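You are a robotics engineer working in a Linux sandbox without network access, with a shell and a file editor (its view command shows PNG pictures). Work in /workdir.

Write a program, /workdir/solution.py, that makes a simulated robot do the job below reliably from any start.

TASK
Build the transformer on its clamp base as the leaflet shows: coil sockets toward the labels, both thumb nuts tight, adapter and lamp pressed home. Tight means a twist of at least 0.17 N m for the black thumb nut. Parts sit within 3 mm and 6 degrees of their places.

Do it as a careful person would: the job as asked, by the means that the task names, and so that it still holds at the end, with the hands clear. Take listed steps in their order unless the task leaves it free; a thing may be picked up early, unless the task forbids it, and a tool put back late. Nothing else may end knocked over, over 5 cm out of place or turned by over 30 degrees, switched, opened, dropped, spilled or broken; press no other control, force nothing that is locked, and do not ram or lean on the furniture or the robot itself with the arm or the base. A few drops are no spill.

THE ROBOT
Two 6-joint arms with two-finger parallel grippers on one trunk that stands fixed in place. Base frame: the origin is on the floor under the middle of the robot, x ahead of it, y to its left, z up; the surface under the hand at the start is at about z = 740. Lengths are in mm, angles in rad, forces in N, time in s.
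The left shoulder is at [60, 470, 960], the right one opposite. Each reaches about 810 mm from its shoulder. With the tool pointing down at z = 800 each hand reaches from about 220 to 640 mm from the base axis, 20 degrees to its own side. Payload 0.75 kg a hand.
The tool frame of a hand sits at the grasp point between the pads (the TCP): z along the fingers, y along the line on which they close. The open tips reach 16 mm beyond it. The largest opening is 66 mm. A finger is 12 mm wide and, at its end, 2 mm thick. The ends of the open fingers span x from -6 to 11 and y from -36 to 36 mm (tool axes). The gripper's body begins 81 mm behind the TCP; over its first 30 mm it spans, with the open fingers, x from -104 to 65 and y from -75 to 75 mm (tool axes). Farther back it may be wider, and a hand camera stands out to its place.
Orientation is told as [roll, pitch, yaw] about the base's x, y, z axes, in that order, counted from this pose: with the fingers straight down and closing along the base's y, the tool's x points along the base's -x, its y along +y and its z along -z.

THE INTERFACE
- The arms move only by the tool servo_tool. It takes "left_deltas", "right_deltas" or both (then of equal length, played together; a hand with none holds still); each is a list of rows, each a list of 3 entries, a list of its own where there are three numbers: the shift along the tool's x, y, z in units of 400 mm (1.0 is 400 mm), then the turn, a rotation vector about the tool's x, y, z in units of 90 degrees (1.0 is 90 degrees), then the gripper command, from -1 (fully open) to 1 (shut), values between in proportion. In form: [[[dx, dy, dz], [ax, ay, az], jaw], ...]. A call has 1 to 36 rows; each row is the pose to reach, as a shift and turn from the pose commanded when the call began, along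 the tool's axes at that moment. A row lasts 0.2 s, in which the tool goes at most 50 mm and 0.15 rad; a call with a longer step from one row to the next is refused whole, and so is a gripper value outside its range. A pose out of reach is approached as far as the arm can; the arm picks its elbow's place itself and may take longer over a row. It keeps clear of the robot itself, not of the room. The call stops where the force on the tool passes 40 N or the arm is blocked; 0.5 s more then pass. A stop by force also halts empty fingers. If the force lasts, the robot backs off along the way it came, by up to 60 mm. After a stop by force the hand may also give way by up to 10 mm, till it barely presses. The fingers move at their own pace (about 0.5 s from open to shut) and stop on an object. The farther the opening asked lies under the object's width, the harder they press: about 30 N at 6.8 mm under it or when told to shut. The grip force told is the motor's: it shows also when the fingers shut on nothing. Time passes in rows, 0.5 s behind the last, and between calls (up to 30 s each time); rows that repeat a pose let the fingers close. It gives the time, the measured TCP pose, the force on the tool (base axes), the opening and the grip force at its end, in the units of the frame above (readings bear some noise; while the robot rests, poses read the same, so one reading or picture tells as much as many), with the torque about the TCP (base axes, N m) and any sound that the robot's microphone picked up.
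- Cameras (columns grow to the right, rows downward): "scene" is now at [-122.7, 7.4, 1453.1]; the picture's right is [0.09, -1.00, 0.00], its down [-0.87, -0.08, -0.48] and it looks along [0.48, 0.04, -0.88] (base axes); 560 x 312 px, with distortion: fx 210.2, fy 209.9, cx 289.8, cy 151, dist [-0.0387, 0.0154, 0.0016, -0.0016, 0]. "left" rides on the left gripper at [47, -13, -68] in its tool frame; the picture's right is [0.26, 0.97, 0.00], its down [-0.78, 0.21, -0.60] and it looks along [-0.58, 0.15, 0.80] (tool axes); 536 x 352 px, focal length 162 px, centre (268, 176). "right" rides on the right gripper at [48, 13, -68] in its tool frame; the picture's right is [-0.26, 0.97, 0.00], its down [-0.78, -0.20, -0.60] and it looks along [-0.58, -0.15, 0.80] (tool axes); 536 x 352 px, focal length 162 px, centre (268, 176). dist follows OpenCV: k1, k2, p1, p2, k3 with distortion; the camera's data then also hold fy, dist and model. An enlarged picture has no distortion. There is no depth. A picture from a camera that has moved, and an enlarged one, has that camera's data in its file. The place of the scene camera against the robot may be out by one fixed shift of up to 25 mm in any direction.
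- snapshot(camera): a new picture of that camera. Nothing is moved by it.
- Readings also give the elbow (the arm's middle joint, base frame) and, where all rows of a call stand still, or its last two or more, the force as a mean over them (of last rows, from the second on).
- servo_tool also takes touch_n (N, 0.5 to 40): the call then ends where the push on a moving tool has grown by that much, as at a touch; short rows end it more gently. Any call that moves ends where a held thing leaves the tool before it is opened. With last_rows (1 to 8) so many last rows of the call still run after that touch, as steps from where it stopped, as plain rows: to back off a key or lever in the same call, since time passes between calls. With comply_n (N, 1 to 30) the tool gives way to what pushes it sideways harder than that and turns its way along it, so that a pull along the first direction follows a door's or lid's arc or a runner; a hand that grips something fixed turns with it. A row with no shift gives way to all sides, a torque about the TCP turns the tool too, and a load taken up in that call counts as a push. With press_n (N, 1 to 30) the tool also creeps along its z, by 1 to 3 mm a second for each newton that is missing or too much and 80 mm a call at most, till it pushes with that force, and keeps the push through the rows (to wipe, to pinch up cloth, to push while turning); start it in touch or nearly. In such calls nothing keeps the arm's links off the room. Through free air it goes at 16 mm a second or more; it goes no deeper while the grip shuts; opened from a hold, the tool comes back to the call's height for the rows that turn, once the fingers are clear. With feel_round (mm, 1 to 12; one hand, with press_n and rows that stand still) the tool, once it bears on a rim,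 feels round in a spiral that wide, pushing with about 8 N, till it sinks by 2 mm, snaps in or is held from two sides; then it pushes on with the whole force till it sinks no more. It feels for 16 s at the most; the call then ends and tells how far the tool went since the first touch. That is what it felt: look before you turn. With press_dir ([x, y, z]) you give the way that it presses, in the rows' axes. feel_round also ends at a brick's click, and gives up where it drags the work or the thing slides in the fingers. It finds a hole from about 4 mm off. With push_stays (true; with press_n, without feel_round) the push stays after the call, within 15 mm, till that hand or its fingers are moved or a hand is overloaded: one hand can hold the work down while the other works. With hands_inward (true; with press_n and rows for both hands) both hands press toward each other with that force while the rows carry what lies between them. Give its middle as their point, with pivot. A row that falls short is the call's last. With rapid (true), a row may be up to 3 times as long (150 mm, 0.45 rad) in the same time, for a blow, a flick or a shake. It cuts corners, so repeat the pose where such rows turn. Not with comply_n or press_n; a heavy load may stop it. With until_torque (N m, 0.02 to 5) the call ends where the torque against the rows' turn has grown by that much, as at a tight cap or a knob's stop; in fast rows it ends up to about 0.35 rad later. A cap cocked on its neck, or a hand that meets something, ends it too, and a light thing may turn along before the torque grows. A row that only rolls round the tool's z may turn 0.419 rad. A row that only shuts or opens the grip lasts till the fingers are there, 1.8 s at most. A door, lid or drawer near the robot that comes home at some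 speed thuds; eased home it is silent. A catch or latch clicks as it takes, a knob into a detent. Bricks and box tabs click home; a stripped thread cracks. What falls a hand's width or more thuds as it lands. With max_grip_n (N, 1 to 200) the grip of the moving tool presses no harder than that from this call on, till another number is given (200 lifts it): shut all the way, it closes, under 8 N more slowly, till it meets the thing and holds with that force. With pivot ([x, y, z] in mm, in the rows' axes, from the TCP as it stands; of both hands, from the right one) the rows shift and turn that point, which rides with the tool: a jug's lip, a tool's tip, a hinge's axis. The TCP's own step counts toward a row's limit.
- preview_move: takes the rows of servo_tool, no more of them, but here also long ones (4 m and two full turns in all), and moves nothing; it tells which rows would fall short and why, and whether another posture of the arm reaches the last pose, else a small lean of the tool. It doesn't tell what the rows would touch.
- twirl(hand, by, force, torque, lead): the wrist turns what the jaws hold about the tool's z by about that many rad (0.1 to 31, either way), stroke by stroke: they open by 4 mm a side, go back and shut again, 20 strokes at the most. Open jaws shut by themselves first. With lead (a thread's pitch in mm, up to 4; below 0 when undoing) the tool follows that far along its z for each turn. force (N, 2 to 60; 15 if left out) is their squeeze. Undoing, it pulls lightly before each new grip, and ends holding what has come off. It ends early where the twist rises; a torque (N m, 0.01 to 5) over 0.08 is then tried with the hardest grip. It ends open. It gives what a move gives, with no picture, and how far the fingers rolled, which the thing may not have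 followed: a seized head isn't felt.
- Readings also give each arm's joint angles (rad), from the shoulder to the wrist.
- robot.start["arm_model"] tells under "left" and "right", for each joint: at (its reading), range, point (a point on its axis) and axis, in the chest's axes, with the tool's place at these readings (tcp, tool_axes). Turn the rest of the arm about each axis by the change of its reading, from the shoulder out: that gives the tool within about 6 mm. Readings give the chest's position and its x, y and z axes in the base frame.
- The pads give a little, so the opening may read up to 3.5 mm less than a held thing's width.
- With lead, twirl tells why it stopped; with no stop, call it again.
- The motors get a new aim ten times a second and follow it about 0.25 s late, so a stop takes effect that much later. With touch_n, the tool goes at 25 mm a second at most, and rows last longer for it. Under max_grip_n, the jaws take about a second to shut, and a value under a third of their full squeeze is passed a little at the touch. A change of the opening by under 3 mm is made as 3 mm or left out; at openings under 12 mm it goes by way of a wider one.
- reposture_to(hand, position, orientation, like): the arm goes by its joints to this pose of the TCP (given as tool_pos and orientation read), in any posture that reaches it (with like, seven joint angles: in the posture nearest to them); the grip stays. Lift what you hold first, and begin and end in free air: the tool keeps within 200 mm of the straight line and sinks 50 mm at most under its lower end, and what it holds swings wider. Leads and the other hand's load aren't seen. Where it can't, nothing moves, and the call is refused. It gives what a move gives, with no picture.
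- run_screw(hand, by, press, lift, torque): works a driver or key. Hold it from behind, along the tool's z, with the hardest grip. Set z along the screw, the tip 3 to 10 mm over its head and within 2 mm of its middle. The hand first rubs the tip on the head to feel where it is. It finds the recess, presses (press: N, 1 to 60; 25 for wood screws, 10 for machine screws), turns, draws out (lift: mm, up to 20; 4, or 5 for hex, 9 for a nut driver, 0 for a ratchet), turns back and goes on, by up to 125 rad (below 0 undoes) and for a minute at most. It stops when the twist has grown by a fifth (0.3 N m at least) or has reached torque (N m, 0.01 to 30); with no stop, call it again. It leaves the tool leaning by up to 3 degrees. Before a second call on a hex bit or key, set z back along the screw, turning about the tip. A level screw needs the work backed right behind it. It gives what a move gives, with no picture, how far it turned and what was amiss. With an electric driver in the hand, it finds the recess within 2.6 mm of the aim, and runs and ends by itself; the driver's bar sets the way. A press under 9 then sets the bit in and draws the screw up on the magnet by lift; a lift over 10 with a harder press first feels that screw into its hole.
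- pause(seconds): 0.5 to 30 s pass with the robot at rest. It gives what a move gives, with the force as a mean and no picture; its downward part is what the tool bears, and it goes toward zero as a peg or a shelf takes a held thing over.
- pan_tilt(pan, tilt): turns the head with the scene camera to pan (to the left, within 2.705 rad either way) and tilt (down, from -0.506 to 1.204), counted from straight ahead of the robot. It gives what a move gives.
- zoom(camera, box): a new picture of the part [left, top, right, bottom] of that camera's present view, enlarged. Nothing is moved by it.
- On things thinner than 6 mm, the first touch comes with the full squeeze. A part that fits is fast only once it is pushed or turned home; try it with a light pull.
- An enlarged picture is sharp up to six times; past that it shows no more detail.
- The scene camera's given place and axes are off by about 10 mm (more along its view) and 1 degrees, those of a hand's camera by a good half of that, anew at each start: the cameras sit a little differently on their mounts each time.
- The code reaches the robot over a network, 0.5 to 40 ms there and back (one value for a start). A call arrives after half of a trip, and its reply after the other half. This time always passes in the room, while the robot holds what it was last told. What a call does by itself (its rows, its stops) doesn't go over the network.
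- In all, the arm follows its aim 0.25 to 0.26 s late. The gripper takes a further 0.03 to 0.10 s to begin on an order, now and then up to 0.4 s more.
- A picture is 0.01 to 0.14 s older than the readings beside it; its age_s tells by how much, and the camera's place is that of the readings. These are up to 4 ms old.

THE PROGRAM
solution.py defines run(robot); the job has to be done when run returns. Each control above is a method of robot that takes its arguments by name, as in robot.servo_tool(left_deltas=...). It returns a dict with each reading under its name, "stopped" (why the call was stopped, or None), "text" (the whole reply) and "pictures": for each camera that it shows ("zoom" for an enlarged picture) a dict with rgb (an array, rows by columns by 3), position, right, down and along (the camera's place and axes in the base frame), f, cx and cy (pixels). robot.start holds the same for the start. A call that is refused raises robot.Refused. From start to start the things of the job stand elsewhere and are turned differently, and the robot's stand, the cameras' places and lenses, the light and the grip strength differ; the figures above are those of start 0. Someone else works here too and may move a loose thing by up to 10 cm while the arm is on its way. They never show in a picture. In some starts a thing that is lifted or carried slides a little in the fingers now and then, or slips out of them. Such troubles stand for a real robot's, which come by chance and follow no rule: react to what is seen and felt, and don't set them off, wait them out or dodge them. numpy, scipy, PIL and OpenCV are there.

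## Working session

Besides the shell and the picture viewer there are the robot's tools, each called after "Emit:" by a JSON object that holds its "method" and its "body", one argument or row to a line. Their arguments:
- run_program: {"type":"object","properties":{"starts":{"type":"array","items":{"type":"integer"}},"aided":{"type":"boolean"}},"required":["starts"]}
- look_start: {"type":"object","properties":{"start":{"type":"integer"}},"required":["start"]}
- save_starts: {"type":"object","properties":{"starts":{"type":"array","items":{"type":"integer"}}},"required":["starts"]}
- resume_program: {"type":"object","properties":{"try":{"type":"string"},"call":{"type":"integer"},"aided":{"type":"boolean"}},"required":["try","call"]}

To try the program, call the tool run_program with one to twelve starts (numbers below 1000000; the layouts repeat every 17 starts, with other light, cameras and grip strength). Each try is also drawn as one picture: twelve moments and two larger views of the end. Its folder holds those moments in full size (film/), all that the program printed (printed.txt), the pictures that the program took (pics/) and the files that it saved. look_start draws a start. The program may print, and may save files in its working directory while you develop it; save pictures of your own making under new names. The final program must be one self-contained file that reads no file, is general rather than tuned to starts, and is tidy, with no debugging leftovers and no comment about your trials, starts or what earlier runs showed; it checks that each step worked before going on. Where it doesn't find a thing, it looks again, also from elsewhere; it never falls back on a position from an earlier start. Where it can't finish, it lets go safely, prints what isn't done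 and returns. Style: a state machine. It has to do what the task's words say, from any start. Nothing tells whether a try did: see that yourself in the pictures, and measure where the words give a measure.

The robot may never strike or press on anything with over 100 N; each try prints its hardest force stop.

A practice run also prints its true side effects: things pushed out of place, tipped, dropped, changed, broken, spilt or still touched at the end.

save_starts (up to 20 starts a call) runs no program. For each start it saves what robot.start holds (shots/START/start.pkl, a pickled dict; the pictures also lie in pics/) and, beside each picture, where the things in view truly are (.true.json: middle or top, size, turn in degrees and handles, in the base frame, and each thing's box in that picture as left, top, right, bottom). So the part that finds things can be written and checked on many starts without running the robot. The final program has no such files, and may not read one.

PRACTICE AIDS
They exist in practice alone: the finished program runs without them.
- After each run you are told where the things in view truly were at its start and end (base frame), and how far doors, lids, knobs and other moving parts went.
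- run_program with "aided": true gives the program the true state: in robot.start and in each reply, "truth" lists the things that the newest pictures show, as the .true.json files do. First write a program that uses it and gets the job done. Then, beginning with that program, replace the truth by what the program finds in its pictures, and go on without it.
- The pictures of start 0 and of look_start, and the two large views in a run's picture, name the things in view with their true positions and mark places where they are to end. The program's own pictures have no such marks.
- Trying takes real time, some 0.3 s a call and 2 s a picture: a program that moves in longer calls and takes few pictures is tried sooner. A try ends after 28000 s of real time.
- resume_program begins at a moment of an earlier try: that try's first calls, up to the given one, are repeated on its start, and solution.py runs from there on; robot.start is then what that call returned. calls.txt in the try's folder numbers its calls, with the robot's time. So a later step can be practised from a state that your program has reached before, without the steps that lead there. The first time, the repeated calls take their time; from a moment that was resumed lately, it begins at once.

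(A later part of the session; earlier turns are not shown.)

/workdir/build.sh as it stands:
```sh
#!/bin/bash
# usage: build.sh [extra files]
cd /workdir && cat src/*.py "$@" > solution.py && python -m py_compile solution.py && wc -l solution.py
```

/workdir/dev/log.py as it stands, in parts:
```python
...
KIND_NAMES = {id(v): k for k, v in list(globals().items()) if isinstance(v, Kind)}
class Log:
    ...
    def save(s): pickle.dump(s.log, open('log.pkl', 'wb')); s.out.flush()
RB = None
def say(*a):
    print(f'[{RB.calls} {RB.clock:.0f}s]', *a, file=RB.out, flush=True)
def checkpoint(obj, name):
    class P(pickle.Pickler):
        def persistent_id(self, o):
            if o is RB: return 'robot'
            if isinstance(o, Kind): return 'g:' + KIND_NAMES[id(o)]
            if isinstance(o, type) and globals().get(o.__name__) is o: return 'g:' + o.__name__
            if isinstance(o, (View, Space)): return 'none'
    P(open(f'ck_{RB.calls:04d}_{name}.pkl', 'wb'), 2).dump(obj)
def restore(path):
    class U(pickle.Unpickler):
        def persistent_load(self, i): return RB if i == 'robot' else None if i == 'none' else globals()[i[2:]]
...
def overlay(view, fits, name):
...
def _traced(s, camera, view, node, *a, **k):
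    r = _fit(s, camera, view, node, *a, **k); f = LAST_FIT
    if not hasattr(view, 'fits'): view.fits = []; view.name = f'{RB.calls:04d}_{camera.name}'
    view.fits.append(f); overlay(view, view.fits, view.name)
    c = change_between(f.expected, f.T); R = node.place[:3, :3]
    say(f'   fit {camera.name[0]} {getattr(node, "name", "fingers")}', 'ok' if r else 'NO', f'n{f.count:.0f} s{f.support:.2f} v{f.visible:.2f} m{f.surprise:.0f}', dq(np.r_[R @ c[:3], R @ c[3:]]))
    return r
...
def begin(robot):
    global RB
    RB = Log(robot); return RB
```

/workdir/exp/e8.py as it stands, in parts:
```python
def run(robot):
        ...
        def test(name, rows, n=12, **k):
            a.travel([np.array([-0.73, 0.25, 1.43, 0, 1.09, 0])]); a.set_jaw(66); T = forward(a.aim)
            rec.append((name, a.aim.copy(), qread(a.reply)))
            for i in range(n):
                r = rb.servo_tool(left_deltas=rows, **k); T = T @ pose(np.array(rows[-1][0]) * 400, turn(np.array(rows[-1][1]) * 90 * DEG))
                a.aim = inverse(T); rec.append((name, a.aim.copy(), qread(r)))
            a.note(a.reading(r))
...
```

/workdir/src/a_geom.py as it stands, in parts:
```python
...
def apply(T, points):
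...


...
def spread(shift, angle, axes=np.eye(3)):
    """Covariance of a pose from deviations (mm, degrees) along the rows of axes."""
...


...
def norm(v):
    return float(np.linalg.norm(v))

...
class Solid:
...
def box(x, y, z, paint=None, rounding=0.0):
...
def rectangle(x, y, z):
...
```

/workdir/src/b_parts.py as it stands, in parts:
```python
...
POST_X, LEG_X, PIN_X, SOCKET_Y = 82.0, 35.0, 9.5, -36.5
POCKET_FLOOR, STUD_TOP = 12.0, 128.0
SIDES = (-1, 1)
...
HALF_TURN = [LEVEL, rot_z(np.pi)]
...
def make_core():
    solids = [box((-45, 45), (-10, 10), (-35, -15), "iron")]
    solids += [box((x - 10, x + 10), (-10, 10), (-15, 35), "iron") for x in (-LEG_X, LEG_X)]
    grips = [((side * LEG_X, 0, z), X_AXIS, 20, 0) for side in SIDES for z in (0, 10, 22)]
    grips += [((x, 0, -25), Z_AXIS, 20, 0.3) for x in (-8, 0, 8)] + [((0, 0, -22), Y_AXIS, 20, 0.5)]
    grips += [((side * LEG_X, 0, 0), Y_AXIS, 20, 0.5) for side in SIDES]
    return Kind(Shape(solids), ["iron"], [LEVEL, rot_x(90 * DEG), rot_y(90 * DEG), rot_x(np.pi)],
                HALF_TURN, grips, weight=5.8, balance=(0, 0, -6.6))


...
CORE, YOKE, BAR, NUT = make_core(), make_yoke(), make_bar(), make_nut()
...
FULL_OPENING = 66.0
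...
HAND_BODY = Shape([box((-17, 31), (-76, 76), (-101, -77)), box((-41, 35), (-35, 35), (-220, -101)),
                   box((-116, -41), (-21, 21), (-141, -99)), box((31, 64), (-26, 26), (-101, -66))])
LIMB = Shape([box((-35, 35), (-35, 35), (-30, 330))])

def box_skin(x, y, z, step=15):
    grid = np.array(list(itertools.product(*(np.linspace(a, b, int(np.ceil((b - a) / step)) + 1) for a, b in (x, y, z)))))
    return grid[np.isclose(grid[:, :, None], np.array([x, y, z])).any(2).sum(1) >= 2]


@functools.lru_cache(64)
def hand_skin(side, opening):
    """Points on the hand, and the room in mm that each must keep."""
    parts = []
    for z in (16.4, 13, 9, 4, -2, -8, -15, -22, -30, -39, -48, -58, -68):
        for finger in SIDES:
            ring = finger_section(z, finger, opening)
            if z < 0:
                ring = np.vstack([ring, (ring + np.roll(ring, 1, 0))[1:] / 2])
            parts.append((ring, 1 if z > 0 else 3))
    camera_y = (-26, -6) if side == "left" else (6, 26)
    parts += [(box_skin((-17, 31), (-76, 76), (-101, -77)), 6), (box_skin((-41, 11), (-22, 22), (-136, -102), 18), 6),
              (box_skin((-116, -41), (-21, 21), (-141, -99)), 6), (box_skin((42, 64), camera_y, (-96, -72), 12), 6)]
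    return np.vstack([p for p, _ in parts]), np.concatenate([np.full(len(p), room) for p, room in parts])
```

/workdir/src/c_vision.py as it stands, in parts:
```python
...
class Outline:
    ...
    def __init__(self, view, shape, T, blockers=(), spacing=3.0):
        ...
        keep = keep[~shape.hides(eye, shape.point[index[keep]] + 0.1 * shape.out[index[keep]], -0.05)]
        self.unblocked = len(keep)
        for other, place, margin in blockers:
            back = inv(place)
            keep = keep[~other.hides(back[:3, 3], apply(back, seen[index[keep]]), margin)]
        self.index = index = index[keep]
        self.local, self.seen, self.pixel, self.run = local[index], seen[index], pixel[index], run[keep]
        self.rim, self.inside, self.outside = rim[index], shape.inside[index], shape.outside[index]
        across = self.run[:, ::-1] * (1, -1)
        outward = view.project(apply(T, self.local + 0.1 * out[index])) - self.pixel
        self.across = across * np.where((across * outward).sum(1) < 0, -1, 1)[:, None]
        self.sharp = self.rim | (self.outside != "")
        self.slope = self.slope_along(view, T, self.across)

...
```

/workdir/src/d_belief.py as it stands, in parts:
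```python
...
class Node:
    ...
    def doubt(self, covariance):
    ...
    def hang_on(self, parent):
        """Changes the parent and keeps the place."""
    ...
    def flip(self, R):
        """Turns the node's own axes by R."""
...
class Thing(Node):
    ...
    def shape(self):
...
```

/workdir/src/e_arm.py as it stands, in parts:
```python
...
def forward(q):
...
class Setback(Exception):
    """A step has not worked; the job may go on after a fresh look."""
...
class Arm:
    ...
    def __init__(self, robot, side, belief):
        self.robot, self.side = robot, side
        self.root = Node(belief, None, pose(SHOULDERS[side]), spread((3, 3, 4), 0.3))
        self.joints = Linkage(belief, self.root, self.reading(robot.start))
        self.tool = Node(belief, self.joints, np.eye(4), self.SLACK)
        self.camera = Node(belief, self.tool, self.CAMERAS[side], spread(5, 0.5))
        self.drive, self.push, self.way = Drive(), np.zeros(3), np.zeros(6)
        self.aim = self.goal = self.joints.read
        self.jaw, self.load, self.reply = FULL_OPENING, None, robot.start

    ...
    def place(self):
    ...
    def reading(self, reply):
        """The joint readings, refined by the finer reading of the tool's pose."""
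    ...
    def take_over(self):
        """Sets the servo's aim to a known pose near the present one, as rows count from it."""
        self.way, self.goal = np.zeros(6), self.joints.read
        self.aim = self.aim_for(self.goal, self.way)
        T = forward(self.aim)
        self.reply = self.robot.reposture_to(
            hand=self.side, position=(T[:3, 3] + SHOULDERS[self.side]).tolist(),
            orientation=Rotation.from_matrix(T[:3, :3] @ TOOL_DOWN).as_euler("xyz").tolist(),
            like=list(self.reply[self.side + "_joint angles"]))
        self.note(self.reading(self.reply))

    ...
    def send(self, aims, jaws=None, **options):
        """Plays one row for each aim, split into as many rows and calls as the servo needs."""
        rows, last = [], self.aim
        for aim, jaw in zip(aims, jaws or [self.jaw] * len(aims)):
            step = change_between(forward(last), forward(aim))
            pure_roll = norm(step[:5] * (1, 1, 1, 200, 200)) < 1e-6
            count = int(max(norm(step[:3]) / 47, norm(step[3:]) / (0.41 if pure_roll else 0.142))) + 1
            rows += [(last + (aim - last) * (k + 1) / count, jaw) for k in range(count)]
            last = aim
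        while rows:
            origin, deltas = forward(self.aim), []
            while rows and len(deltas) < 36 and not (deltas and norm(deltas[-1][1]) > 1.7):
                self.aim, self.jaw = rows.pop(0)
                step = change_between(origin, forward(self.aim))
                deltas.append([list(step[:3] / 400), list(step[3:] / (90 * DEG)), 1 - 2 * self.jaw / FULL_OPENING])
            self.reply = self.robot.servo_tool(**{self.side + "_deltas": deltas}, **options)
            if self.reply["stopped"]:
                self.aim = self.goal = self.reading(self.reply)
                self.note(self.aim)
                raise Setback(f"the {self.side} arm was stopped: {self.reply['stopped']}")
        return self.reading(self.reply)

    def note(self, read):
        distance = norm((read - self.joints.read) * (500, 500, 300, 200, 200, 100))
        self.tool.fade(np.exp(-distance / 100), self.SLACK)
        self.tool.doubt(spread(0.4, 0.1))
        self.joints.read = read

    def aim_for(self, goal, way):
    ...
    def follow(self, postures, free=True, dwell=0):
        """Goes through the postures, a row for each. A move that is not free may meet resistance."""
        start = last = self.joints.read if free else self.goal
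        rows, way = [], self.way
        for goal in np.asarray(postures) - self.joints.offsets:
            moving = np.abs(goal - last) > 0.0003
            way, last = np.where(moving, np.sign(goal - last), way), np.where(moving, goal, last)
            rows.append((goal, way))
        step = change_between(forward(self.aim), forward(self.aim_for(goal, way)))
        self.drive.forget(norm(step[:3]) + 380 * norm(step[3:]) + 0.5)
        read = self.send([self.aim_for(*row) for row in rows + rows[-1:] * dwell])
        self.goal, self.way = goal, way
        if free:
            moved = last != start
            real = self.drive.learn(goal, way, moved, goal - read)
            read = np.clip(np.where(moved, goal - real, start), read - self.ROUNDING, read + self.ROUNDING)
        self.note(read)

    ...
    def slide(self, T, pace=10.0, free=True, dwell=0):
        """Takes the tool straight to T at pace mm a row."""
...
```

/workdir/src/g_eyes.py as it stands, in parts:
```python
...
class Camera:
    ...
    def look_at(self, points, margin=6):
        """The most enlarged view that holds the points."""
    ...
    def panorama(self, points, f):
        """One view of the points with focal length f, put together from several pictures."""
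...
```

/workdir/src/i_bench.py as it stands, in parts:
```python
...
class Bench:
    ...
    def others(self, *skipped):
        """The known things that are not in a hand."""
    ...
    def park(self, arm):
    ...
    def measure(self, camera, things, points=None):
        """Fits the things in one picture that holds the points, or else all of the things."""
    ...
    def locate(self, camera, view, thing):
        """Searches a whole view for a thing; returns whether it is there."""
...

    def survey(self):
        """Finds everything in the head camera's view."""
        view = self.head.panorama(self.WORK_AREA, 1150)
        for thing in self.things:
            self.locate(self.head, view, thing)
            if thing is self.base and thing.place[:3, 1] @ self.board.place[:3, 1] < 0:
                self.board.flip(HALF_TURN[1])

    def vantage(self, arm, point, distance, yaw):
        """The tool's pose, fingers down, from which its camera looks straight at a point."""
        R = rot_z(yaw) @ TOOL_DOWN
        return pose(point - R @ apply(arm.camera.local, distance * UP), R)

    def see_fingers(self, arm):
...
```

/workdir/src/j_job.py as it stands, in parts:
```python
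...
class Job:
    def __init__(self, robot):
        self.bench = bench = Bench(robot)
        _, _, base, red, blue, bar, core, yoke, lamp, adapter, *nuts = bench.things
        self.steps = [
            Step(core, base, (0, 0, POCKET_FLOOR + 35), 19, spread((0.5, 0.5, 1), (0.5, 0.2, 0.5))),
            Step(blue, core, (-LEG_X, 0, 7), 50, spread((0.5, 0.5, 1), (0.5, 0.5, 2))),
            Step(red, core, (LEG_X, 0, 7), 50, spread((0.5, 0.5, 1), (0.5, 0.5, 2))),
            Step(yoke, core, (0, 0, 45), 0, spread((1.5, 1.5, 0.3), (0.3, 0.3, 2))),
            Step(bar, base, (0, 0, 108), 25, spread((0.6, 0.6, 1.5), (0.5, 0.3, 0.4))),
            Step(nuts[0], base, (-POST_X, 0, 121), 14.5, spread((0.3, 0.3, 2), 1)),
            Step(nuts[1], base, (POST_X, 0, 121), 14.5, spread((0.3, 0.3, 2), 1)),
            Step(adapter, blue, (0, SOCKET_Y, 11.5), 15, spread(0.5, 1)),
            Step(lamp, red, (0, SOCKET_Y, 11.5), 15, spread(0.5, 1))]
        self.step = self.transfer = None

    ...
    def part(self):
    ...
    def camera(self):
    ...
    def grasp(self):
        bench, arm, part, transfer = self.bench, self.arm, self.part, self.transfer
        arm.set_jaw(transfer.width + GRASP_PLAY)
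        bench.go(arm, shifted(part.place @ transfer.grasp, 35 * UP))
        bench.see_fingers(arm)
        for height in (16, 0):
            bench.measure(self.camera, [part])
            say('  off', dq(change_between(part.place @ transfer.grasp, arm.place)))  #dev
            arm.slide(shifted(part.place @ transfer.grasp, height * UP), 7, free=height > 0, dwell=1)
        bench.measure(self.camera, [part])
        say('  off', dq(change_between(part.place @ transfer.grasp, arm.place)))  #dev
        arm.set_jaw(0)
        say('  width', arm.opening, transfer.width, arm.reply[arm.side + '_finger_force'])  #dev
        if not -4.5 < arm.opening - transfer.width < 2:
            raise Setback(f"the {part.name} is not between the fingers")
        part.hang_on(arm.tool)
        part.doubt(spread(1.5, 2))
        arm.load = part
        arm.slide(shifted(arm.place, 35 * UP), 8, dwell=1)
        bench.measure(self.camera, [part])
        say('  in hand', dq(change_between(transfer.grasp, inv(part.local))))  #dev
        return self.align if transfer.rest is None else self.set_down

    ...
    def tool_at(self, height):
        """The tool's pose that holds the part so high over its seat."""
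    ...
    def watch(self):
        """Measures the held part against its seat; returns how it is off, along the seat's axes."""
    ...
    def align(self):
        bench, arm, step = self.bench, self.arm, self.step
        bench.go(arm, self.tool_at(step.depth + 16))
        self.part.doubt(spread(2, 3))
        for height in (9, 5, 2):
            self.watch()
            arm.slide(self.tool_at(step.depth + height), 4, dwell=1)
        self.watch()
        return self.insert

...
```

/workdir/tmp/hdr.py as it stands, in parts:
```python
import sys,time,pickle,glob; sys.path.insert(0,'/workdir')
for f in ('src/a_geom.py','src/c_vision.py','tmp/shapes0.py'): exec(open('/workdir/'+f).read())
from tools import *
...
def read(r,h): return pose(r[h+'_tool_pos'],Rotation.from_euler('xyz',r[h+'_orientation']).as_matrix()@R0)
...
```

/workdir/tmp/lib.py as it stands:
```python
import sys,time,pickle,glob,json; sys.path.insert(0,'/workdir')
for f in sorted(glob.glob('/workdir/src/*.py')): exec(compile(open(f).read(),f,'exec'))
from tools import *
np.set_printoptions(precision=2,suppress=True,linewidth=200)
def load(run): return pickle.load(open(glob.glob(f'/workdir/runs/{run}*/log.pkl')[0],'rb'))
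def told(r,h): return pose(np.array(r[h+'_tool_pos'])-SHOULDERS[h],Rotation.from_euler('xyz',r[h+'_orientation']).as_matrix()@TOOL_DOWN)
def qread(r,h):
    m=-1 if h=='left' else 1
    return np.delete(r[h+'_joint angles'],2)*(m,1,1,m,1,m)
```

View /workdir/tmp/a.png

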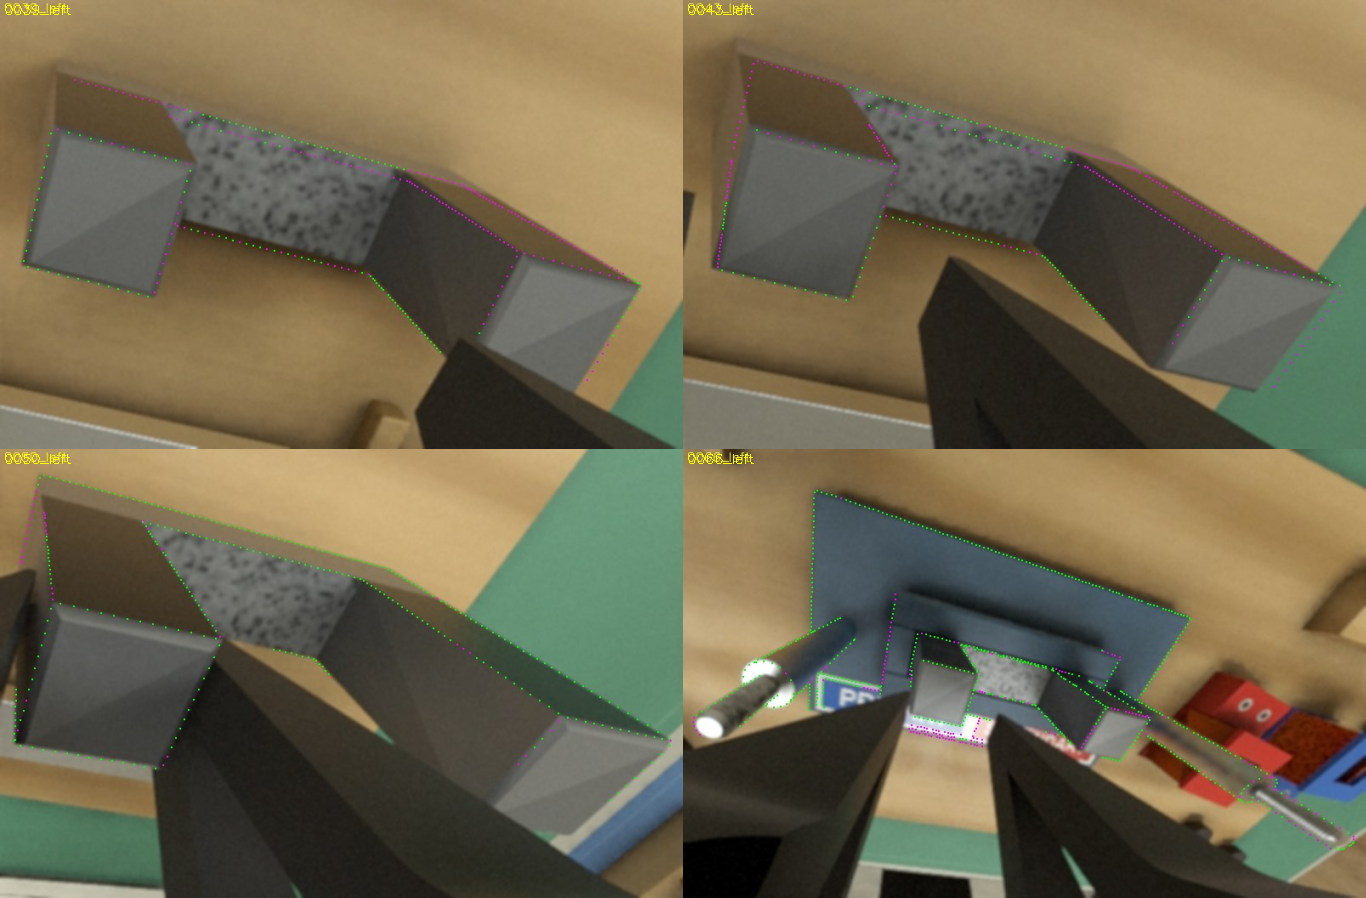

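```bash
cd /workdir && python - <<'E'
s=open('src/b_parts.py').read()
s=s.replace("POCKET_FLOOR, STUD_TOP = 12.0, 128.0","POCKET_FLOOR, STUD_TOP = 14.0, 128.0")
s=s.replace('''    solids += [box((x - 10, x + 10), (-10, 10), (-15, 35), "iron") for x in (-LEG_X, LEG_X)]
''','''    solids += [Solid(np.vstack([rectangle((x - r, x + r), (-r, r), z) for z, r in ((-15, 10), (33.8, 10), (35, 8.8))]), "iron")
               for x in (-LEG_X, LEG_X)]
''')
old=s[s.index("def box_skin("):s.index("@functools.lru_cache(64)")]
new='''def box_skin(x, y, z, step=12.5):
    """Points on the faces of a box, but for the face toward the wrist."""
    grid = np.array(list(itertools.product(*(np.linspace(a, b, int(np.ceil((b - a) / step)) + 1) for a, b in (x, y, z)))))
    return grid[np.isin(grid[:, 0], x) | np.isin(grid[:, 1], y) | (grid[:, 2] == z[1])]


'''
s=s.replace(old,new)
s=s.replace("(-136, -102), 18), 6)","(-136, -102), 17), 6)").replace("(-141, -99)), 6), (box_skin((42, 64), camera_y, (-96, -72), 12), 6)]","(-141, -99), 14), 6), (box_skin((42, 64), camera_y, (-96, -72)), 6)]")
open('src/b_parts.py','w').write(s)
s=open('src/c_vision.py').read()
s=s.replace('''        across = self.run[:, ::-1] * (1, -1)
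''','''        facing = np.where(rim, np.maximum(front1, front2), np.minimum(front1, front2))[index]
        self.inside[(self.inside == "iron") & (facing < 0.4)] = "steel"  # it mirrors what lies around
        across = self.run[:, ::-1] * (1, -1)
''')
open('src/c_vision.py','w').write(s)
s=open('src/e_arm.py').read()
s=s.replace('''    def note(self, read):''','''    def perform(self, control, **options):
        """Runs a control that moves the aim by itself, so that the aim is only roughly known after it."""
        if control == "servo_tool":
            options[self.side + "_deltas"] = [[[0, 0, 0], [0, 0, 0], 1 - 2 * self.jaw / FULL_OPENING]] * options.pop("rows")
        else:
            options["hand"] = self.side
        self.reply = getattr(self.robot, control)(**options)
        self.note(self.reading(self.reply))
        self.way, self.goal, self.synced = np.zeros(6), self.joints.read, False
        self.aim = self.aim_for(self.goal, self.way)

    def note(self, read):''')
s=s.replace("self.jaw, self.load, self.reply = FULL_OPENING, None, robot.start","self.jaw, self.load, self.reply, self.synced = FULL_OPENING, None, robot.start, False")
s=s.replace('''        self.way, self.goal = np.zeros(6), self.joints.read
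        self.aim = self.aim_for(self.goal, self.way)
        T = forward(self.aim)''','''        self.way, self.goal, self.synced = np.zeros(6), self.joints.read, True
        self.aim = self.aim_for(self.goal, self.way)
        T = forward(self.aim)''')
s=s.replace('''                self.note(self.aim)
''','''                self.note(self.aim)
                self.synced = False
''')
s=s.replace("        if free:\n            moved","        if free and self.synced:\n            moved")
open('src/e_arm.py','w').write(s)
s=open('src/i_bench.py').read()
old=s[s.index("    def survey(self):"):s.index("    def vantage(")]
new='''    def survey(self):
        """Finds everything in the head camera's view."""
        view = self.head.panorama(self.WORK_AREA, 1150)
        for thing in self.others():
            if not thing.parent and thing is not self.board:
                thing.doubt(spread((2, 2, 0), (0, 0, 2), thing.place))
                fit = self.fit(self.head, view, thing)
                thing.known = bool(fit and fit.support > 0.55)
        for thing in self.things:
            if not thing.known and self.locate(self.head, view, thing) and thing is self.base:
                self.board.flip(HALF_TURN[int(thing.place[:3, 1] @ self.board.place[:3, 1] < 0)])

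'''
s=s.replace(old,new)
open('src/i_bench.py','w').write(s)
s=open('src/j_job.py').read()
s=s.replace("(0, 0, 108), 25","(0, 0, 109), 24").replace("0, 121), 14.5","0, 121.5), 14")
s=s.replace('''        for height in (16, 0):
            bench.measure(self.camera, [part])
''','''        for height in (16, 0):
            if not bench.measure(self.camera, [part])[0]:
                raise Setback(f"the {part.name} is not where it was")
''')
s+='''
    def recover(self):
        bench = self.bench
        for arm in bench.arms:
            if arm.load:
                arm.load.hang_on(None)
                arm.load.known, arm.load = False, None
            bench.park(arm)
            arm.take_over()
        bench.survey()
        return self.choose
'''
s=s.replace('''        bench, arm, step = self.bench, self.arm, self.step
        arm.slide(self.tool_at(max(step.depth - 5, -2))''','''        bench, arm, step = self.bench, self.arm, self.step
        if self.part.kind is NUT:
            return None
        arm.slide(self.tool_at(max(step.depth - 5, -2))''')
open('src/j_job.py','w').write(s)
s=open('dev/log.py').read()
s=s.replace("    view.fits.append(f); overlay","""    bl = [(next((KIND_NAMES[id(k)] for k in globals().values() if isinstance(k, Kind) and k.shape is sh), None) or ('HAND_BODY' if sh is HAND_BODY else 'LIMB' if sh is LIMB else 2 * float(sh.corners[0, 1] * -1 - .33)), T, m) for sh, T, m in f.blockers]
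    if hasattr(node, 'kind') and view.size[0] < 700:
        os.makedirs('fits', exist_ok=True); pickle.dump(dict(call=RB.calls - RB.offset, cam=camera.name, gain=camera.gain, kind=KIND_NAMES[id(node.kind)], T=f.expected, cov=f.covariance, blockers=bl, found=f.T, support=f.support, held=isinstance(node.parent, Node) and not isinstance(node.parent, Thing)), open(f'fits/{view.name}_{len(view.fits)}.pkl', 'wb'))
    view.fits.append(f); overlay""")
open('dev/log.py','w').write(s)
E
cat > exp/e11.py <<'E'
RESUME = None
def run(robot):
    rb = begin(robot)
    try:
        if RESUME:
            job = restore(glob.glob('/workdir/runs/' + RESUME + '*')[0]); state = getattr(job, job.state)
        else:
            job = Job(rb); state = job.start
        n = 0
        while state and n < 3:
            job.state = state.__name__; say('==', job.state, f'({time.time() - rb.t0:.0f})')
            if job.state in ('choose', 'align', 'insert'): checkpoint(job, job.state)
            try:
                state = state()
            except Setback as e:
                say('SETBACK', e); print(e); state = job.recover; n += 1
                if 'rim' in str(e): break
    finally:
        rb.save()
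E
cat > tmp/tr.sh <<'E'
#!/bin/bash
# usage: tr.sh run [from-call] [all]
f=$(ls -d /workdir/runs/$1* | head -1)/trace.txt
awk -v n=${2:-0} '{c=substr($1,2)+0} c>=n' $f | { if [ -z "$3" ]; then grep -v ' fit .* ok '; else cat; fi; } | sed 's/  */ /g; s/\[ /[/g; s/-0\. /0 /g; s/\. / /g' | cut -c1-${W:-150}
E
chmod +x tmp/tr.sh; ./build.sh dev/log.py exp/e11.py; python -c "
exec(open('tmp/lib.py').read()); print(len(hand_skin('left',30)[0]))"
```

```text
1891 solution.py
451
```

Emit:
{"method": "run_program", "body": {
  "starts": [0]
}}

```text
start 0: the program crashed; ended at 10 s after 15 calls; force stops 0; side effects: none; picture: runs/022_start0/film.png
truly, at the start (base frame, mm): horseshoe core middle [450.0, 265.0, 784.0], turned -90.0 degrees; iron yoke middle [334.0, 255.0, 759.0], turned 29.0 degrees; clamp bar middle [522.0, 265.0, 764.0], turned -90.0 degrees; blue coil middle [432.0, -180.0, 771.0], turned -90.0 degrees; red coil middle [437.0, -98.0, 771.0], turned 81.0 degrees; black thumb nut middle [324.0, -232.0, 756.0], turned 83.0 degrees; black thumb nut middle [345.0, -170.0, 756.0], turned 90.0 degrees; coax adapter middle [478.0, -247.0, 755.0], turned -67.0 degrees; white lamp module middle [302.0, -26.0, 757.0], turned 141.0 degrees; clamp base middle [445.0, 70.0, 813.0], turned -90.0 degrees; transformer kit board middle [435.0, 70.0, 754.0], turned -90.0 degrees; transformer leaflet middle [729.0, 134.0, 873.0], turned -87.0 degrees
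truly, at the end (base frame, mm): horseshoe core middle [450.0, 265.0, 784.0], turned -90.0 degrees; iron yoke middle [334.0, 255.0, 759.0], turned 29.0 degrees; clamp bar middle [522.0, 265.0, 764.0], turned -90.0 degrees; blue coil middle [432.0, -180.0, 771.0], turned -90.0 degrees; red coil middle [437.0, -98.0, 771.0], turned 81.0 degrees; black thumb nut middle [324.0, -232.0, 756.0], turned 83.0 degrees; black thumb nut middle [345.0, -170.0, 756.0], turned 90.0 degrees; coax adapter middle [478.0, -247.0, 755.0], turned -67.0 degrees; white lamp module middle [302.0, -26.0, 757.0], turned 141.0 degrees; orange resistor module middle [528.0, 598.0, 767.0], turned -90.0 degrees; brown resistor module middle [529.0, 643.0, 767.0], turned -90.0 degrees; link module middle [579.0, 598.0, 767.0], turned -90.0 degrees; transistor module middle [529.0, 688.0, 767.0], turned -90.0 degrees
Traceback (most recent call last):
  File "solution.py", line 1886, in run
    state = state()
  File "solution.py", line 1670, in start
    bench.survey()
    ~~~~~~~~~~~~^^
  File "solution.py", line 1584, in survey
    if not thing.known and self.locate(self.head, view, thing) and thing is self.base:
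                           ~~~~~~~~~~~^^^^^^^^^^^^^^^^^^^^^^^^
  File "solution.py", line 1563, in locate
    rating, T, covariance, _ = search.best(doubt, favourites)
                               ~~~~~~~~~~~^^^^^^^^^^^^^^^^^^^
  File "solution.py", line 1462, in best
    fit = Fit(self.view, self.kind.shape, seen, covariance + across @ camera_doubt @ across.T, self.blockers)
  File "solution.py", line 1858, in _init
    _Fit_init(s, *a, **k); LAST_FIT = s
    ~~~~~~~~~^^^^^^^^^^^^
  File "solution.py", line 522, in __init__
    self._search()
    ~~~~~~~~~~~~^^
  File "solution.py", line 538, in _search
    score = (edge.evidence(self.view, reach)[1] * np.where(edge.sharp, 1, 0.4)[:, None]).astype(np.float32)
             ~~~~~~~~~~~~~^^^^^^^^^^^^^^^^^^
  File "solution.py", line 498, in evidence
    paint = sample(view.paint(name), line[mine])
                   ~~~~~~~~~~^^^^^^
  File "solution.py", line 422, in paint
    self._paints[name] = PAINTS[name](*cv2.split(self.rgb + 4)).astype(np.float32)
                         ~~~~~~^^^^^^
KeyError: np.str_('stee')
```

```bash
cd /workdir; tmp/tr.sh 022 | grep -v '==' | grep -v 'off \['
```

```text
(no output)
```

```bash
cd /workdir && python - <<'E'
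s=open('src/c_vision.py').read()
s=s.replace('''self.inside[(self.inside == "iron") & (facing < 0.4)] = "steel"  # it mirrors what lies around''','''self.inside = np.where((self.inside == "iron") & (facing < 0.4), "steel", self.inside)  # it then mirrors''')
open('src/c_vision.py','w').write(s)
E
./build.sh dev/log.py exp/e11.py
```

```text
1891 solution.py
```

Emit:
{"method": "run_program", "body": {
  "starts": [0]
}}

```text
start 0: the program ran to its end; ended at 303 s after 239 calls; force stops 0; side effects: none; picture: runs/023_start0/film.png
truly, at the start (base frame, mm): horseshoe core middle [450.0, 265.0, 784.0], turned -90.0 degrees; iron yoke middle [334.0, 255.0, 759.0], turned 29.0 degrees; clamp bar middle [522.0, 265.0, 764.0], turned -90.0 degrees; blue coil middle [432.0, -180.0, 771.0], turned -90.0 degrees; red coil middle [437.0, -98.0, 771.0], turned 81.0 degrees; black thumb nut middle [324.0, -232.0, 756.0], turned 83.0 degrees; black thumb nut middle [345.0, -170.0, 756.0], turned 90.0 degrees; coax adapter middle [478.0, -247.0, 755.0], turned -67.0 degrees; white lamp module middle [302.0, -26.0, 757.0], turned 141.0 degrees; clamp base middle [445.0, 70.0, 813.0], turned -90.0 degrees; transformer kit board middle [435.0, 70.0, 754.0], turned -90.0 degrees; transformer leaflet middle [729.0, 134.0, 873.0], turned -87.0 degrees
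truly, at the end (base frame, mm): horseshoe core middle [445.0, 70.0, 798.0], turned 90.0 degrees; iron yoke middle [446.0, 70.0, 843.0], turned 90.0 degrees; clamp bar middle [555.0, 189.0, 759.0], turned -103.0 degrees; blue coil middle [433.0, 106.0, 805.0], turned -90.0 degrees; red coil middle [432.0, 35.0, 805.0], turned -90.0 degrees; black thumb nut middle [324.0, -232.0, 756.0], turned 83.0 degrees; black thumb nut middle [345.0, -170.0, 756.0], turned 90.0 degrees; coax adapter middle [478.0, -247.0, 755.0], turned -67.0 degrees; white lamp module middle [302.0, -26.0, 757.0], turned 141.0 degrees; clamp base middle [445.0, 70.0, 813.0], turned -90.0 degrees; transformer kit board middle [435.0, 70.0, 754.0], turned -90.0 degrees; transformer leaflet middle [729.0, 134.0, 873.0], turned -87.0 degrees
the right arm was stopped: stopped in row 9 (right hand): the held thing left the tool; the commanded pose is now the measured one
the yoke is not where it was
the left arm was stopped: stopped in row 6 (left hand): the held thing left the tool; the commanded pose is now the measured one
```

```bash
cd /workdir; tmp/tr.sh 023 | grep -v '==' | grep -v 'off \['
```

```text
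[36 51s] core left grasp [-35 -4.5 31.4 -123.4 -123.4 -8.1] rest False
[48 63s] width 19.9 20 30.2
[50 65s] in hand [-1.6 0.1 1.3 -1.3 -2.6 0 ]
[53 76s] off seat [-1.7 2.2 33.3 1.4 1 -0.2] F [0.9, -0.7, -0.5]
[55 77s] off seat [0.5 -0.6 27.1 -1 -0.5 0.4] F [1.0, -1.7, -0.5]
[57 78s] off seat [0.2 0.1 24.2 -0.1 -0.1 -0.1] F [1.7, -1.8, -0.4]
[59 79s] off seat [0.2 -0.1 20.8 -0.1 -0.1 0 ] F [2.6, -0.3, -1.3]
[61 81s] off seat [0.4 0.4 15.9 -0.1 -0.2 0 ] F [0.4, -0.7, 1.2]
[63 83s] off seat [-0.2 0.3 -0.6 -0.6 -1.2 0.2] F [-4.6, 4.6, 2.8]
[66 86s] seated [-0.3 0.2 -1 0.1 0 0.2]
[66 86s] blue coil right grasp [0.5 0 26.4 0 165 0 ] rest [342.7 42.2 771 0 0 80 ]
[80 108s] width 45.4 46 30.3
[82 110s] in hand [0.3 -0.3 -0.2 0 0.3 0.3]
[90 124s] blue coil left grasp [-3.2 0 25.9 180 0 0 ] rest False
[103 143s] width 45.4 46 30.5
[105 144s] in hand [1.2 0.1 1.3 -0.2 -0.5 0.4]
[108 153s] off seat [0.5 -0.1 59.2 0.5 0 0 ] F [-12.2, 11.2, -2.0]
[110 154s] off seat [-0.4 0.6 59.4 0.1 0.1 0 ] F [-12.9, 11.3, -3.2]
[112 155s] off seat [-0.4 0.6 54.6 0.1 0.2 0 ] F [1.7, -2.4, 3.4]
[114 156s] off seat [-0.1 -0.2 50.4 0.1 0 0.1] F [2.5, -3.9, 2.5]
[116 158s] off seat [-0.7 0.7 46.5 0.2 -0.2 0.1] F [1.9, -2.1, 3.0]
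[118 161s] off seat [-0.7 0.6 -0.5 0 0.1 0.2] F [2.2, -1.8, 7.7]
[121 164s] seated [-0.6 0.6 -0.1 0.3 -0.6 0.2]
[121 164s] red coil right grasp [3.2 0 25.9 0 180 0 ] rest [373 -35.4 771 0 0 -40 ]
[134 184s] width 45.4 46 30.1
[136 186s] in hand [0.3 -0.5 0.9 -0.3 0 0.2]
[137 188s] SETBACK the right arm was stopped: stopped in row 9 (right hand): the held thing left the tool; the commanded pose is now the measured one
[149 194s] red coil right grasp [0 -7.5 25.8 -105.7 105.7 35.9] rest False
[161 214s] width 45.4 46 29.4
[163 216s] in hand [0.2 -0.4 0.1 -0.2 -0.1 0.4]
[165 224s] off seat [-2.9 -0.4 65.4 -0.1 0.1 0.2] F [2.1, 3.7, 3.0]
[167 225s] off seat [-0.7 -0.1 58.7 -0.2 0.1 0.3] F [10.8, 24.7, -2.6]
[169 226s] off seat [0.3 0.3 54.4 0 -0.1 0.1] F [0.4, 2.0, 2.8]
[171 227s] off seat [0.4 0.1 51.3 -0.1 -0.3 0 ] F [-0.6, -1.6, 1.5]
[173 229s] off seat [-0.5 -0.1 46.4 -0.1 0.2 -0.1] F [0.8, 2.4, 2.6]
[175 232s] off seat [-0.4 -0.1 -0.3 0.3 0 0.2] F [1.8, 4.5, 4.3]
[178 235s] seated [-0.3 -0.2 -0.4 0.2 0 -0.1]
[178 235s] yoke left grasp [3.2 0 9.9 0 180 0 ] rest False
[182 246s] fit l yoke NO n1 s0.01 v1.00 m0 [-0.6 0.9 0.2 0 0 -1.4]
[182 246s] SETBACK the yoke is not where it was
[194 252s] fit s yoke NO n7 s0.06 v1.00 m2 [0.5 2.8 0 0 0.1 -3.1]
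[194 252s] yoke left grasp [3.2 0 9.9 0 180 0 ] rest False
[206 265s] width 19.6 20 29.6
[208 267s] in hand [-0.1 0 1.5 -1.4 -1 0.4]
[210 272s] fit l core NO n0 s0.00 v0.00 m0 [0 0 0 0 0 0.]
[210 272s] off seat [-0.7 -0.4 14.9 -0.1 0.5 0.2] F [2.7, -3.1, 2.1]
[212 274s] fit l core NO n0 s0.00 v0.00 m0 [0 0 0 0 0 0.]
[212 274s] off seat [0.3 0.1 7.8 0.6 -0.2 0.4] F [3.4, -3.8, 1.5]
[214 275s] fit l core NO n10 s0.79 v0.04 m0 [0 0 0 0 0 0.]
[214 275s] off seat [0 -0.1 5.1 -0.7 0.2 -0.3] F [-15.2, 15.7, -2.8]
[216 276s] fit l core NO n0 s0.00 v0.00 m0 [0 0 0 0 0 0.]
[216 276s] off seat [-0.1 0.9 2.7 0.4 -0.1 -0.1] F [17.5, -17.8, -5.1]
[218 277s] fit l core NO n0 s0.00 v0.00 m0 [0 0 0 0 0 0.]
[218 277s] off seat [-0.4 0.5 -0.1 0.3 0.2 0 ] F [1.6, -1.7, 5.0]
[220 278s] fit l core NO n0 s0.00 v0.00 m0 [0 0 0 0 0 0.]
[220 278s] off seat [-0.2 0.7 -0.3 0.1 0 0.1] F [11.4, -11.9, -5.3]
[223 281s] seated [-0.3 0.7 -0.3 -0.2 0 -0.6]
[223 281s] bar left grasp [1.9 0 10.2 0 172.5 0 ] rest False
[236 298s] width 21.4 22 29.7
[238 300s] in hand [0.9 -0.2 -2.4 0.4 0.7 -0.2]
[239 303s] SETBACK the left arm was stopped: stopped in row 6 (left hand): the held thing left the tool; the commanded pose is now the measured one
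```

```bash
cd /workdir && python - <<'E'
exec(open('tmp/lib.py').read())
L=load('023')
for i in (135,137,237,239):
    n,k,r,t=L[i]; h='left' if 'left_deltas' in k else 'right'
    rows=np.array([np.r_[np.array(d[0])*400,np.array(d[1])*90,d[2]] for d in k[h+'_deltas']])
    print(i,len(rows),r['text'][:600].replace('\n',' | ') if r['stopped'] else '')
    print(np.c_[np.linalg.norm(np.diff(rows[:,:3],axis=0,prepend=0),axis=1),np.linalg.norm(np.diff(rows[:,3:6],axis=0,prepend=0),axis=1)].round(0)[:14].T)
E
cat runs/023_start0/printed.txt | head
```

```text
135 6 
[[23.  7.  7.  7.  7.  0.]
 [ 2.  0.  0.  0.  0.  0.]]
137 25 clock: 188.5 | left_tool_pos: [299.6, 462.0, 1079.6] | left_orientation: [0.03, 0.016, -0.016] | left_ft_force: [-0.3, 1.0, -0.3] | left_wrist_torque: [-0.04, -0.23, -0.04] | left_gripper_width: 52.4 | left_finger_force: 0.2 | left_joint angles: [0.058, -0.382, 0.0, 1.89, -0.03, 1.651, 0.038] | left_elbow: [4.0, 472.9, 1260.9] | right_tool_pos: [402.6, -75.0, 835.1] | right_orientation: [-0.003, -0.002, 0.536] | right_ft_force: [-1.6, -0.5, 0.2] | right_wrist_torque: [0.05, 0.04, -0.01] | right_gripper_width: 0.0 | right_finger_force: 23.0 | right_joint angles: [0.859, 0.726, 0.0, 1.22, -0.003, 1.196, 0.323] | right_elbow: [
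[[7. 3. 4. 4. 4. 4. 4. 4. 4. 4. 4. 4. 4. 4.]
 [2. 4. 6. 6. 6. 6. 6. 6. 6. 6. 6. 6. 6. 6.]]
237 6 
[[21.  7.  7.  7.  7.  0.]
 [ 1.  0.  0.  0.  0.  0.]]
239 14 clock: 302.6 | left_tool_pos: [491.9, 134.9, 886.3] | left_orientation: [0.014, -0.103, -1.574] | left_ft_force: [-5.9, 3.7, -2.1] | left_wrist_torque: [-0.09, -0.23, 0.02] | left_gripper_width: 0.0 | left_finger_force: 23.6 | left_joint angles: [0.632, 0.703, 0.0, 1.087, 0.077, 1.281, -0.962] | left_elbow: [253.0, 328.0, 1150.0] | right_tool_pos: [283.9, -481.1, 1075.8] | right_orientation: [-0.014, -0.009, -0.056] | right_ft_force: [-0.5, 0.5, -0.6] | right_wrist_torque: [0.0, -0.05, 0.02] | right_gripper_width: 52.4 | right_finger_force: 0.0 | right_joint angles: [-0.038, -0.45, 0.0, 1.957, -0.014, 1.627, 0.017] | right_e
[[19. 21. 32. 32. 32. 32. 33. 29. 18.  8. 11. 13.  5.  0.]
 [ 2.  0.  0.  0.  0.  0.  0.  0.  0.  0.  1.  0.  0.  0.]]
the right arm was stopped: stopped in row 9 (right hand): the held thing left the tool; the commanded pose is now the measured one
the yoke is not where it was
the left arm was stopped: stopped in row 6 (left hand): the held thing left the tool; the commanded pose is now the measured one
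```

```bash
cd /workdir && ls runs/023_start0/ | tr '\n' ' '; python - <<'E'
s=open('exp/e11.py').read()
s=s.replace("RESUME = None","RESUME = '023_start0/ck_0223'").replace("n < 3","n < 6")
open('exp/e11.py','w').write(s)
E
./build.sh dev/log.py exp/e11.py
```

```text
calls.txt ck_0036_choose.pkl ck_0050_align.pkl ck_0059_insert.pkl ck_0066_choose.pkl ck_0090_choose.pkl ck_0105_align.pkl ck_0114_insert.pkl ck_0121_choose.pkl ck_0149_choose.pkl ck_0163_align.pkl ck_0171_insert.pkl ck_0178_choose.pkl ck_0194_choose.pkl ck_0208_align.pkl ck_0216_insert.pkl ck_0223_choose.pkl ck_0238_align.pkl film film.png fits log.pkl pics printed.txt solution.py trace.txt 1891 solution.py
```

Emit:
{"method": "resume_program", "body": {
  "try": "023_start0",
  "call": 223,
  "aided": true
}}

```text
start 0: the program ran to its end; ended at 416 s after 117 calls; force stops 0; side effects: tf nut is still touched; picture: runs/024_start0/film.png
truly, at the start (base frame, mm): horseshoe core middle [450.0, 265.0, 784.0], turned -90.0 degrees; iron yoke middle [334.0, 255.0, 759.0], turned 29.0 degrees; clamp bar middle [522.0, 265.0, 764.0], turned -90.0 degrees; blue coil middle [432.0, -180.0, 771.0], turned -90.0 degrees; red coil middle [437.0, -98.0, 771.0], turned 81.0 degrees; black thumb nut middle [324.0, -232.0, 756.0], turned 83.0 degrees; black thumb nut middle [345.0, -170.0, 756.0], turned 90.0 degrees; coax adapter middle [478.0, -247.0, 755.0], turned -67.0 degrees; white lamp module middle [302.0, -26.0, 757.0], turned 141.0 degrees; clamp base middle [445.0, 70.0, 813.0], turned -90.0 degrees; transformer kit board middle [435.0, 70.0, 754.0], turned -90.0 degrees; transformer leaflet middle [729.0, 134.0, 873.0], turned -87.0 degrees
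truly, at the end (base frame, mm): horseshoe core middle [445.0, 70.0, 798.0], turned 90.0 degrees; iron yoke middle [446.0, 70.0, 843.0], turned 90.0 degrees; clamp bar middle [445.0, 70.0, 858.0], turned -90.0 degrees; blue coil middle [433.0, 106.0, 805.0], turned -90.0 degrees; red coil middle [432.0, 35.0, 805.0], turned -90.0 degrees; black thumb nut middle [445.0, 152.0, 888.0], turned 176.0 degrees; black thumb nut middle [345.0, -170.0, 756.0], turned 90.0 degrees; coax adapter middle [478.0, -247.0, 755.0], turned -67.0 degrees; white lamp module middle [302.0, -26.0, 757.0], turned 141.0 degrees; clamp base middle [445.0, 70.0, 813.0], turned -90.0 degrees; transformer kit board middle [435.0, 70.0, 754.0], turned -90.0 degrees; transformer leaflet middle [729.0, 134.0, 873.0], turned -87.0 degrees
the left arm was stopped: stopped in row 6 (left hand): the held thing left the tool; the commanded pose is now the measured one
the thumb nut is not where it was
```

```bash
cd /workdir; tmp/tr.sh 024 | grep -v '==' | grep -v 'off \['
```

```text
[223 281s] bar left grasp [1.9 0 10.2 0 172.5 0 ] rest False
[236 298s] width 21.4 22 29.8
[238 300s] in hand [0.4 -0.3 -1.4 0.3 0.6 -0.2]
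[239 303s] SETBACK the left arm was stopped: stopped in row 6 (left hand): the held thing left the tool; the commanded pose is now the measured one
[251 308s] bar left grasp [34.6 0 13.7 179.6 0 -11.8] rest False
[263 323s] width 21.4 22 30.4
[265 324s] in hand [0.6 0.6 0.8 3 1.2 -0.3]
[267 328s] off seat [0.4 0.3 40 0.1 0.1 0 ] F [2.2, -2.4, 4.2]
[269 329s] off seat [0 0.4 32.8 -0.2 0.1 -0.2] F [1.4, -1.5, 3.1]
[271 330s] off seat [0.2 -0.7 29.3 -0.2 0 0.1] F [15.9, -12.4, -0.3]
[273 331s] off seat [0.1 0.8 25.9 0.1 -0.1 0.2] F [2.1, -2.5, 2.6]
[275 333s] off seat [-0.8 0.6 18.4 0 0.1 0 ] F [1.1, -1.2, 3.5]
[277 335s] off seat [-1.2 0.5 1 0.5 -0.8 -0.3] F [1.9, -2.0, 4.8]
[280 338s] seated [-0.4 0.1 0.4 0.2 0.2 -0.1]
[280 338s] thumb nut right grasp [-0.5 0.3 12.4 -168.8 45.2 22.2] rest [335 30 756.5 0 0 -100 ]
[284 351s] fit r thumb nut NO n36 s0.29 v1.00 m1 [-0.4 1.1 0.7 0.7 1.7 -0.7]
[284 351s] SETBACK the thumb nut is not where it was
[296 359s] thumb nut right grasp [4.9 2.8 10.7 42.8 -159.8 5.6] rest [335 30 756.5 0 0 -120 ]
[308 373s] width 23.4 24.4 29.8
[310 374s] in hand [0.5 -0.1 0.3 1.3 -0.6 2.2]
[317 386s] thumb nut left grasp [-3.2 0 11.9 180 0 0 ] rest False
[330 404s] width 23.6 24.4 30.0
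[332 406s] in hand [0 0.3 1.1 -0.1 -0.1 -0.4]
[334 413s] off seat [0.2 1.4 29.4 1 -1.1 -1 ] F [0.4, -1.3, 4.6]
[336 414s] off seat [0 -0.5 22.9 0.4 -0.2 -0.7] F [-8.5, 7.1, -1.0]
[338 415s] off seat [-0.3 -0.5 19 0 0.1 -0.9] F [-11.4, 9.0, -1.4]
[340 416s] off seat [-0.1 -0.1 15.7 0 0 -0.4] F [1.9, -1.7, 4.8]
```

```bash
cd /workdir && head -2 runs/024_start0/calls.txt; tail -2 runs/024_start0/calls.txt; cat > exp/e12.py <<'E'
RESUME = '024_start0/ck_0340'
def brief(r):
    t = r['text']; return ' | '.join(l for l in t.split('\n') if not l.startswith(('left_', 'right_', 'chest', 'head', 'clock')))[:400]
def nut(rb): return [(t['centre'], t['yaw'], t['tilt']) for t in rb.truth['black thumb nut'] if t['centre'][2] > 800], rb.truth['clamp base'][0]['centre'], rb.truth['clamp base'][0]['yaw']
def run(robot):
    rb = begin(robot)
    try:
        job = restore(glob.glob('/workdir/runs/' + RESUME + '*')[0]); arm = job.arm; b = job.bench
        v = b.head.look_at(apply(job.part.place, job.part.shape.corners)); overlay(v, [], 'side0')
        for h in (10, 6, 3):
            arm.slide(job.tool_at(h), 2, free=False, dwell=1); job.watch(); say(nut(rb))
        for by in (3, 7, 15, 31, 31, 31):
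            arm.perform('twirl', by=by, lead=1.0, torque=0.3, force=15); r = arm.reply
            say(brief(r), r['left_tool_pos'], r['left_joint angles'], r['left_gripper_width'], r['left_ft_force'])
            b.measure(job.camera, [b.base]); say(nut(rb))
            v = b.head.look_at(apply(job.part.place, job.part.shape.corners)); overlay(v, [], f'side{RB.calls}')
    finally:
        rb.save()
E
./build.sh dev/log.py exp/e12.py
```

```text
1 0.8 s reposture_to
2 3.8 s servo_tool
339 416.1 s servo_tool
340 416.1 s zoom
1890 solution.py
```

Emit:
{"method": "resume_program", "body": {
  "try": "024_start0",
  "call": 340,
  "aided": true
}}

```text
start 0: the program ran to its end; ended at 445 s after 25 calls; force stops 0; side effects: none; picture: runs/025_start0/film.png
truly, at the start (base frame, mm): horseshoe core middle [450.0, 265.0, 784.0], turned -90.0 degrees; iron yoke middle [334.0, 255.0, 759.0], turned 29.0 degrees; clamp bar middle [522.0, 265.0, 764.0], turned -90.0 degrees; blue coil middle [432.0, -180.0, 771.0], turned -90.0 degrees; red coil middle [437.0, -98.0, 771.0], turned 81.0 degrees; black thumb nut middle [324.0, -232.0, 756.0], turned 83.0 degrees; black thumb nut middle [345.0, -170.0, 756.0], turned 90.0 degrees; coax adapter middle [478.0, -247.0, 755.0], turned -67.0 degrees; white lamp module middle [302.0, -26.0, 757.0], turned 141.0 degrees; clamp base middle [445.0, 70.0, 813.0], turned -90.0 degrees; transformer kit board middle [435.0, 70.0, 754.0], turned -90.0 degrees; transformer leaflet middle [729.0, 134.0, 873.0], turned -87.0 degrees
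truly, at the end (base frame, mm): horseshoe core middle [445.0, 70.0, 798.0], turned 90.0 degrees; iron yoke middle [446.0, 70.0, 843.0], turned 90.0 degrees; clamp bar middle [435.0, 188.0, 754.0], turned 4.0 degrees; blue coil middle [433.0, 106.0, 805.0], turned -90.0 degrees; red coil middle [432.0, 35.0, 805.0], turned -90.0 degrees; black thumb nut middle [340.0, -146.0, 756.0], turned 65.0 degrees; black thumb nut middle [345.0, -171.0, 756.0], turned 90.0 degrees; coax adapter middle [478.0, -247.0, 755.0], turned -67.0 degrees; white lamp module middle [301.0, -26.0, 757.0], turned 141.0 degrees; clamp base middle [445.0, 70.0, 813.0], turned -90.0 degrees; transformer kit board middle [435.0, 70.0, 754.0], turned -90.0 degrees; transformer leaflet middle [729.0, 134.0, 873.0], turned -87.0 degrees; blue cloth middle [764.0, -225.0, 763.0], its own corners [[787.0, -183.0, 741.0], [835.0, -295.0, 746.0], [657.0, -260.0, 741.0], [706.0, -101.0, 747.0]], 20% lying open
```

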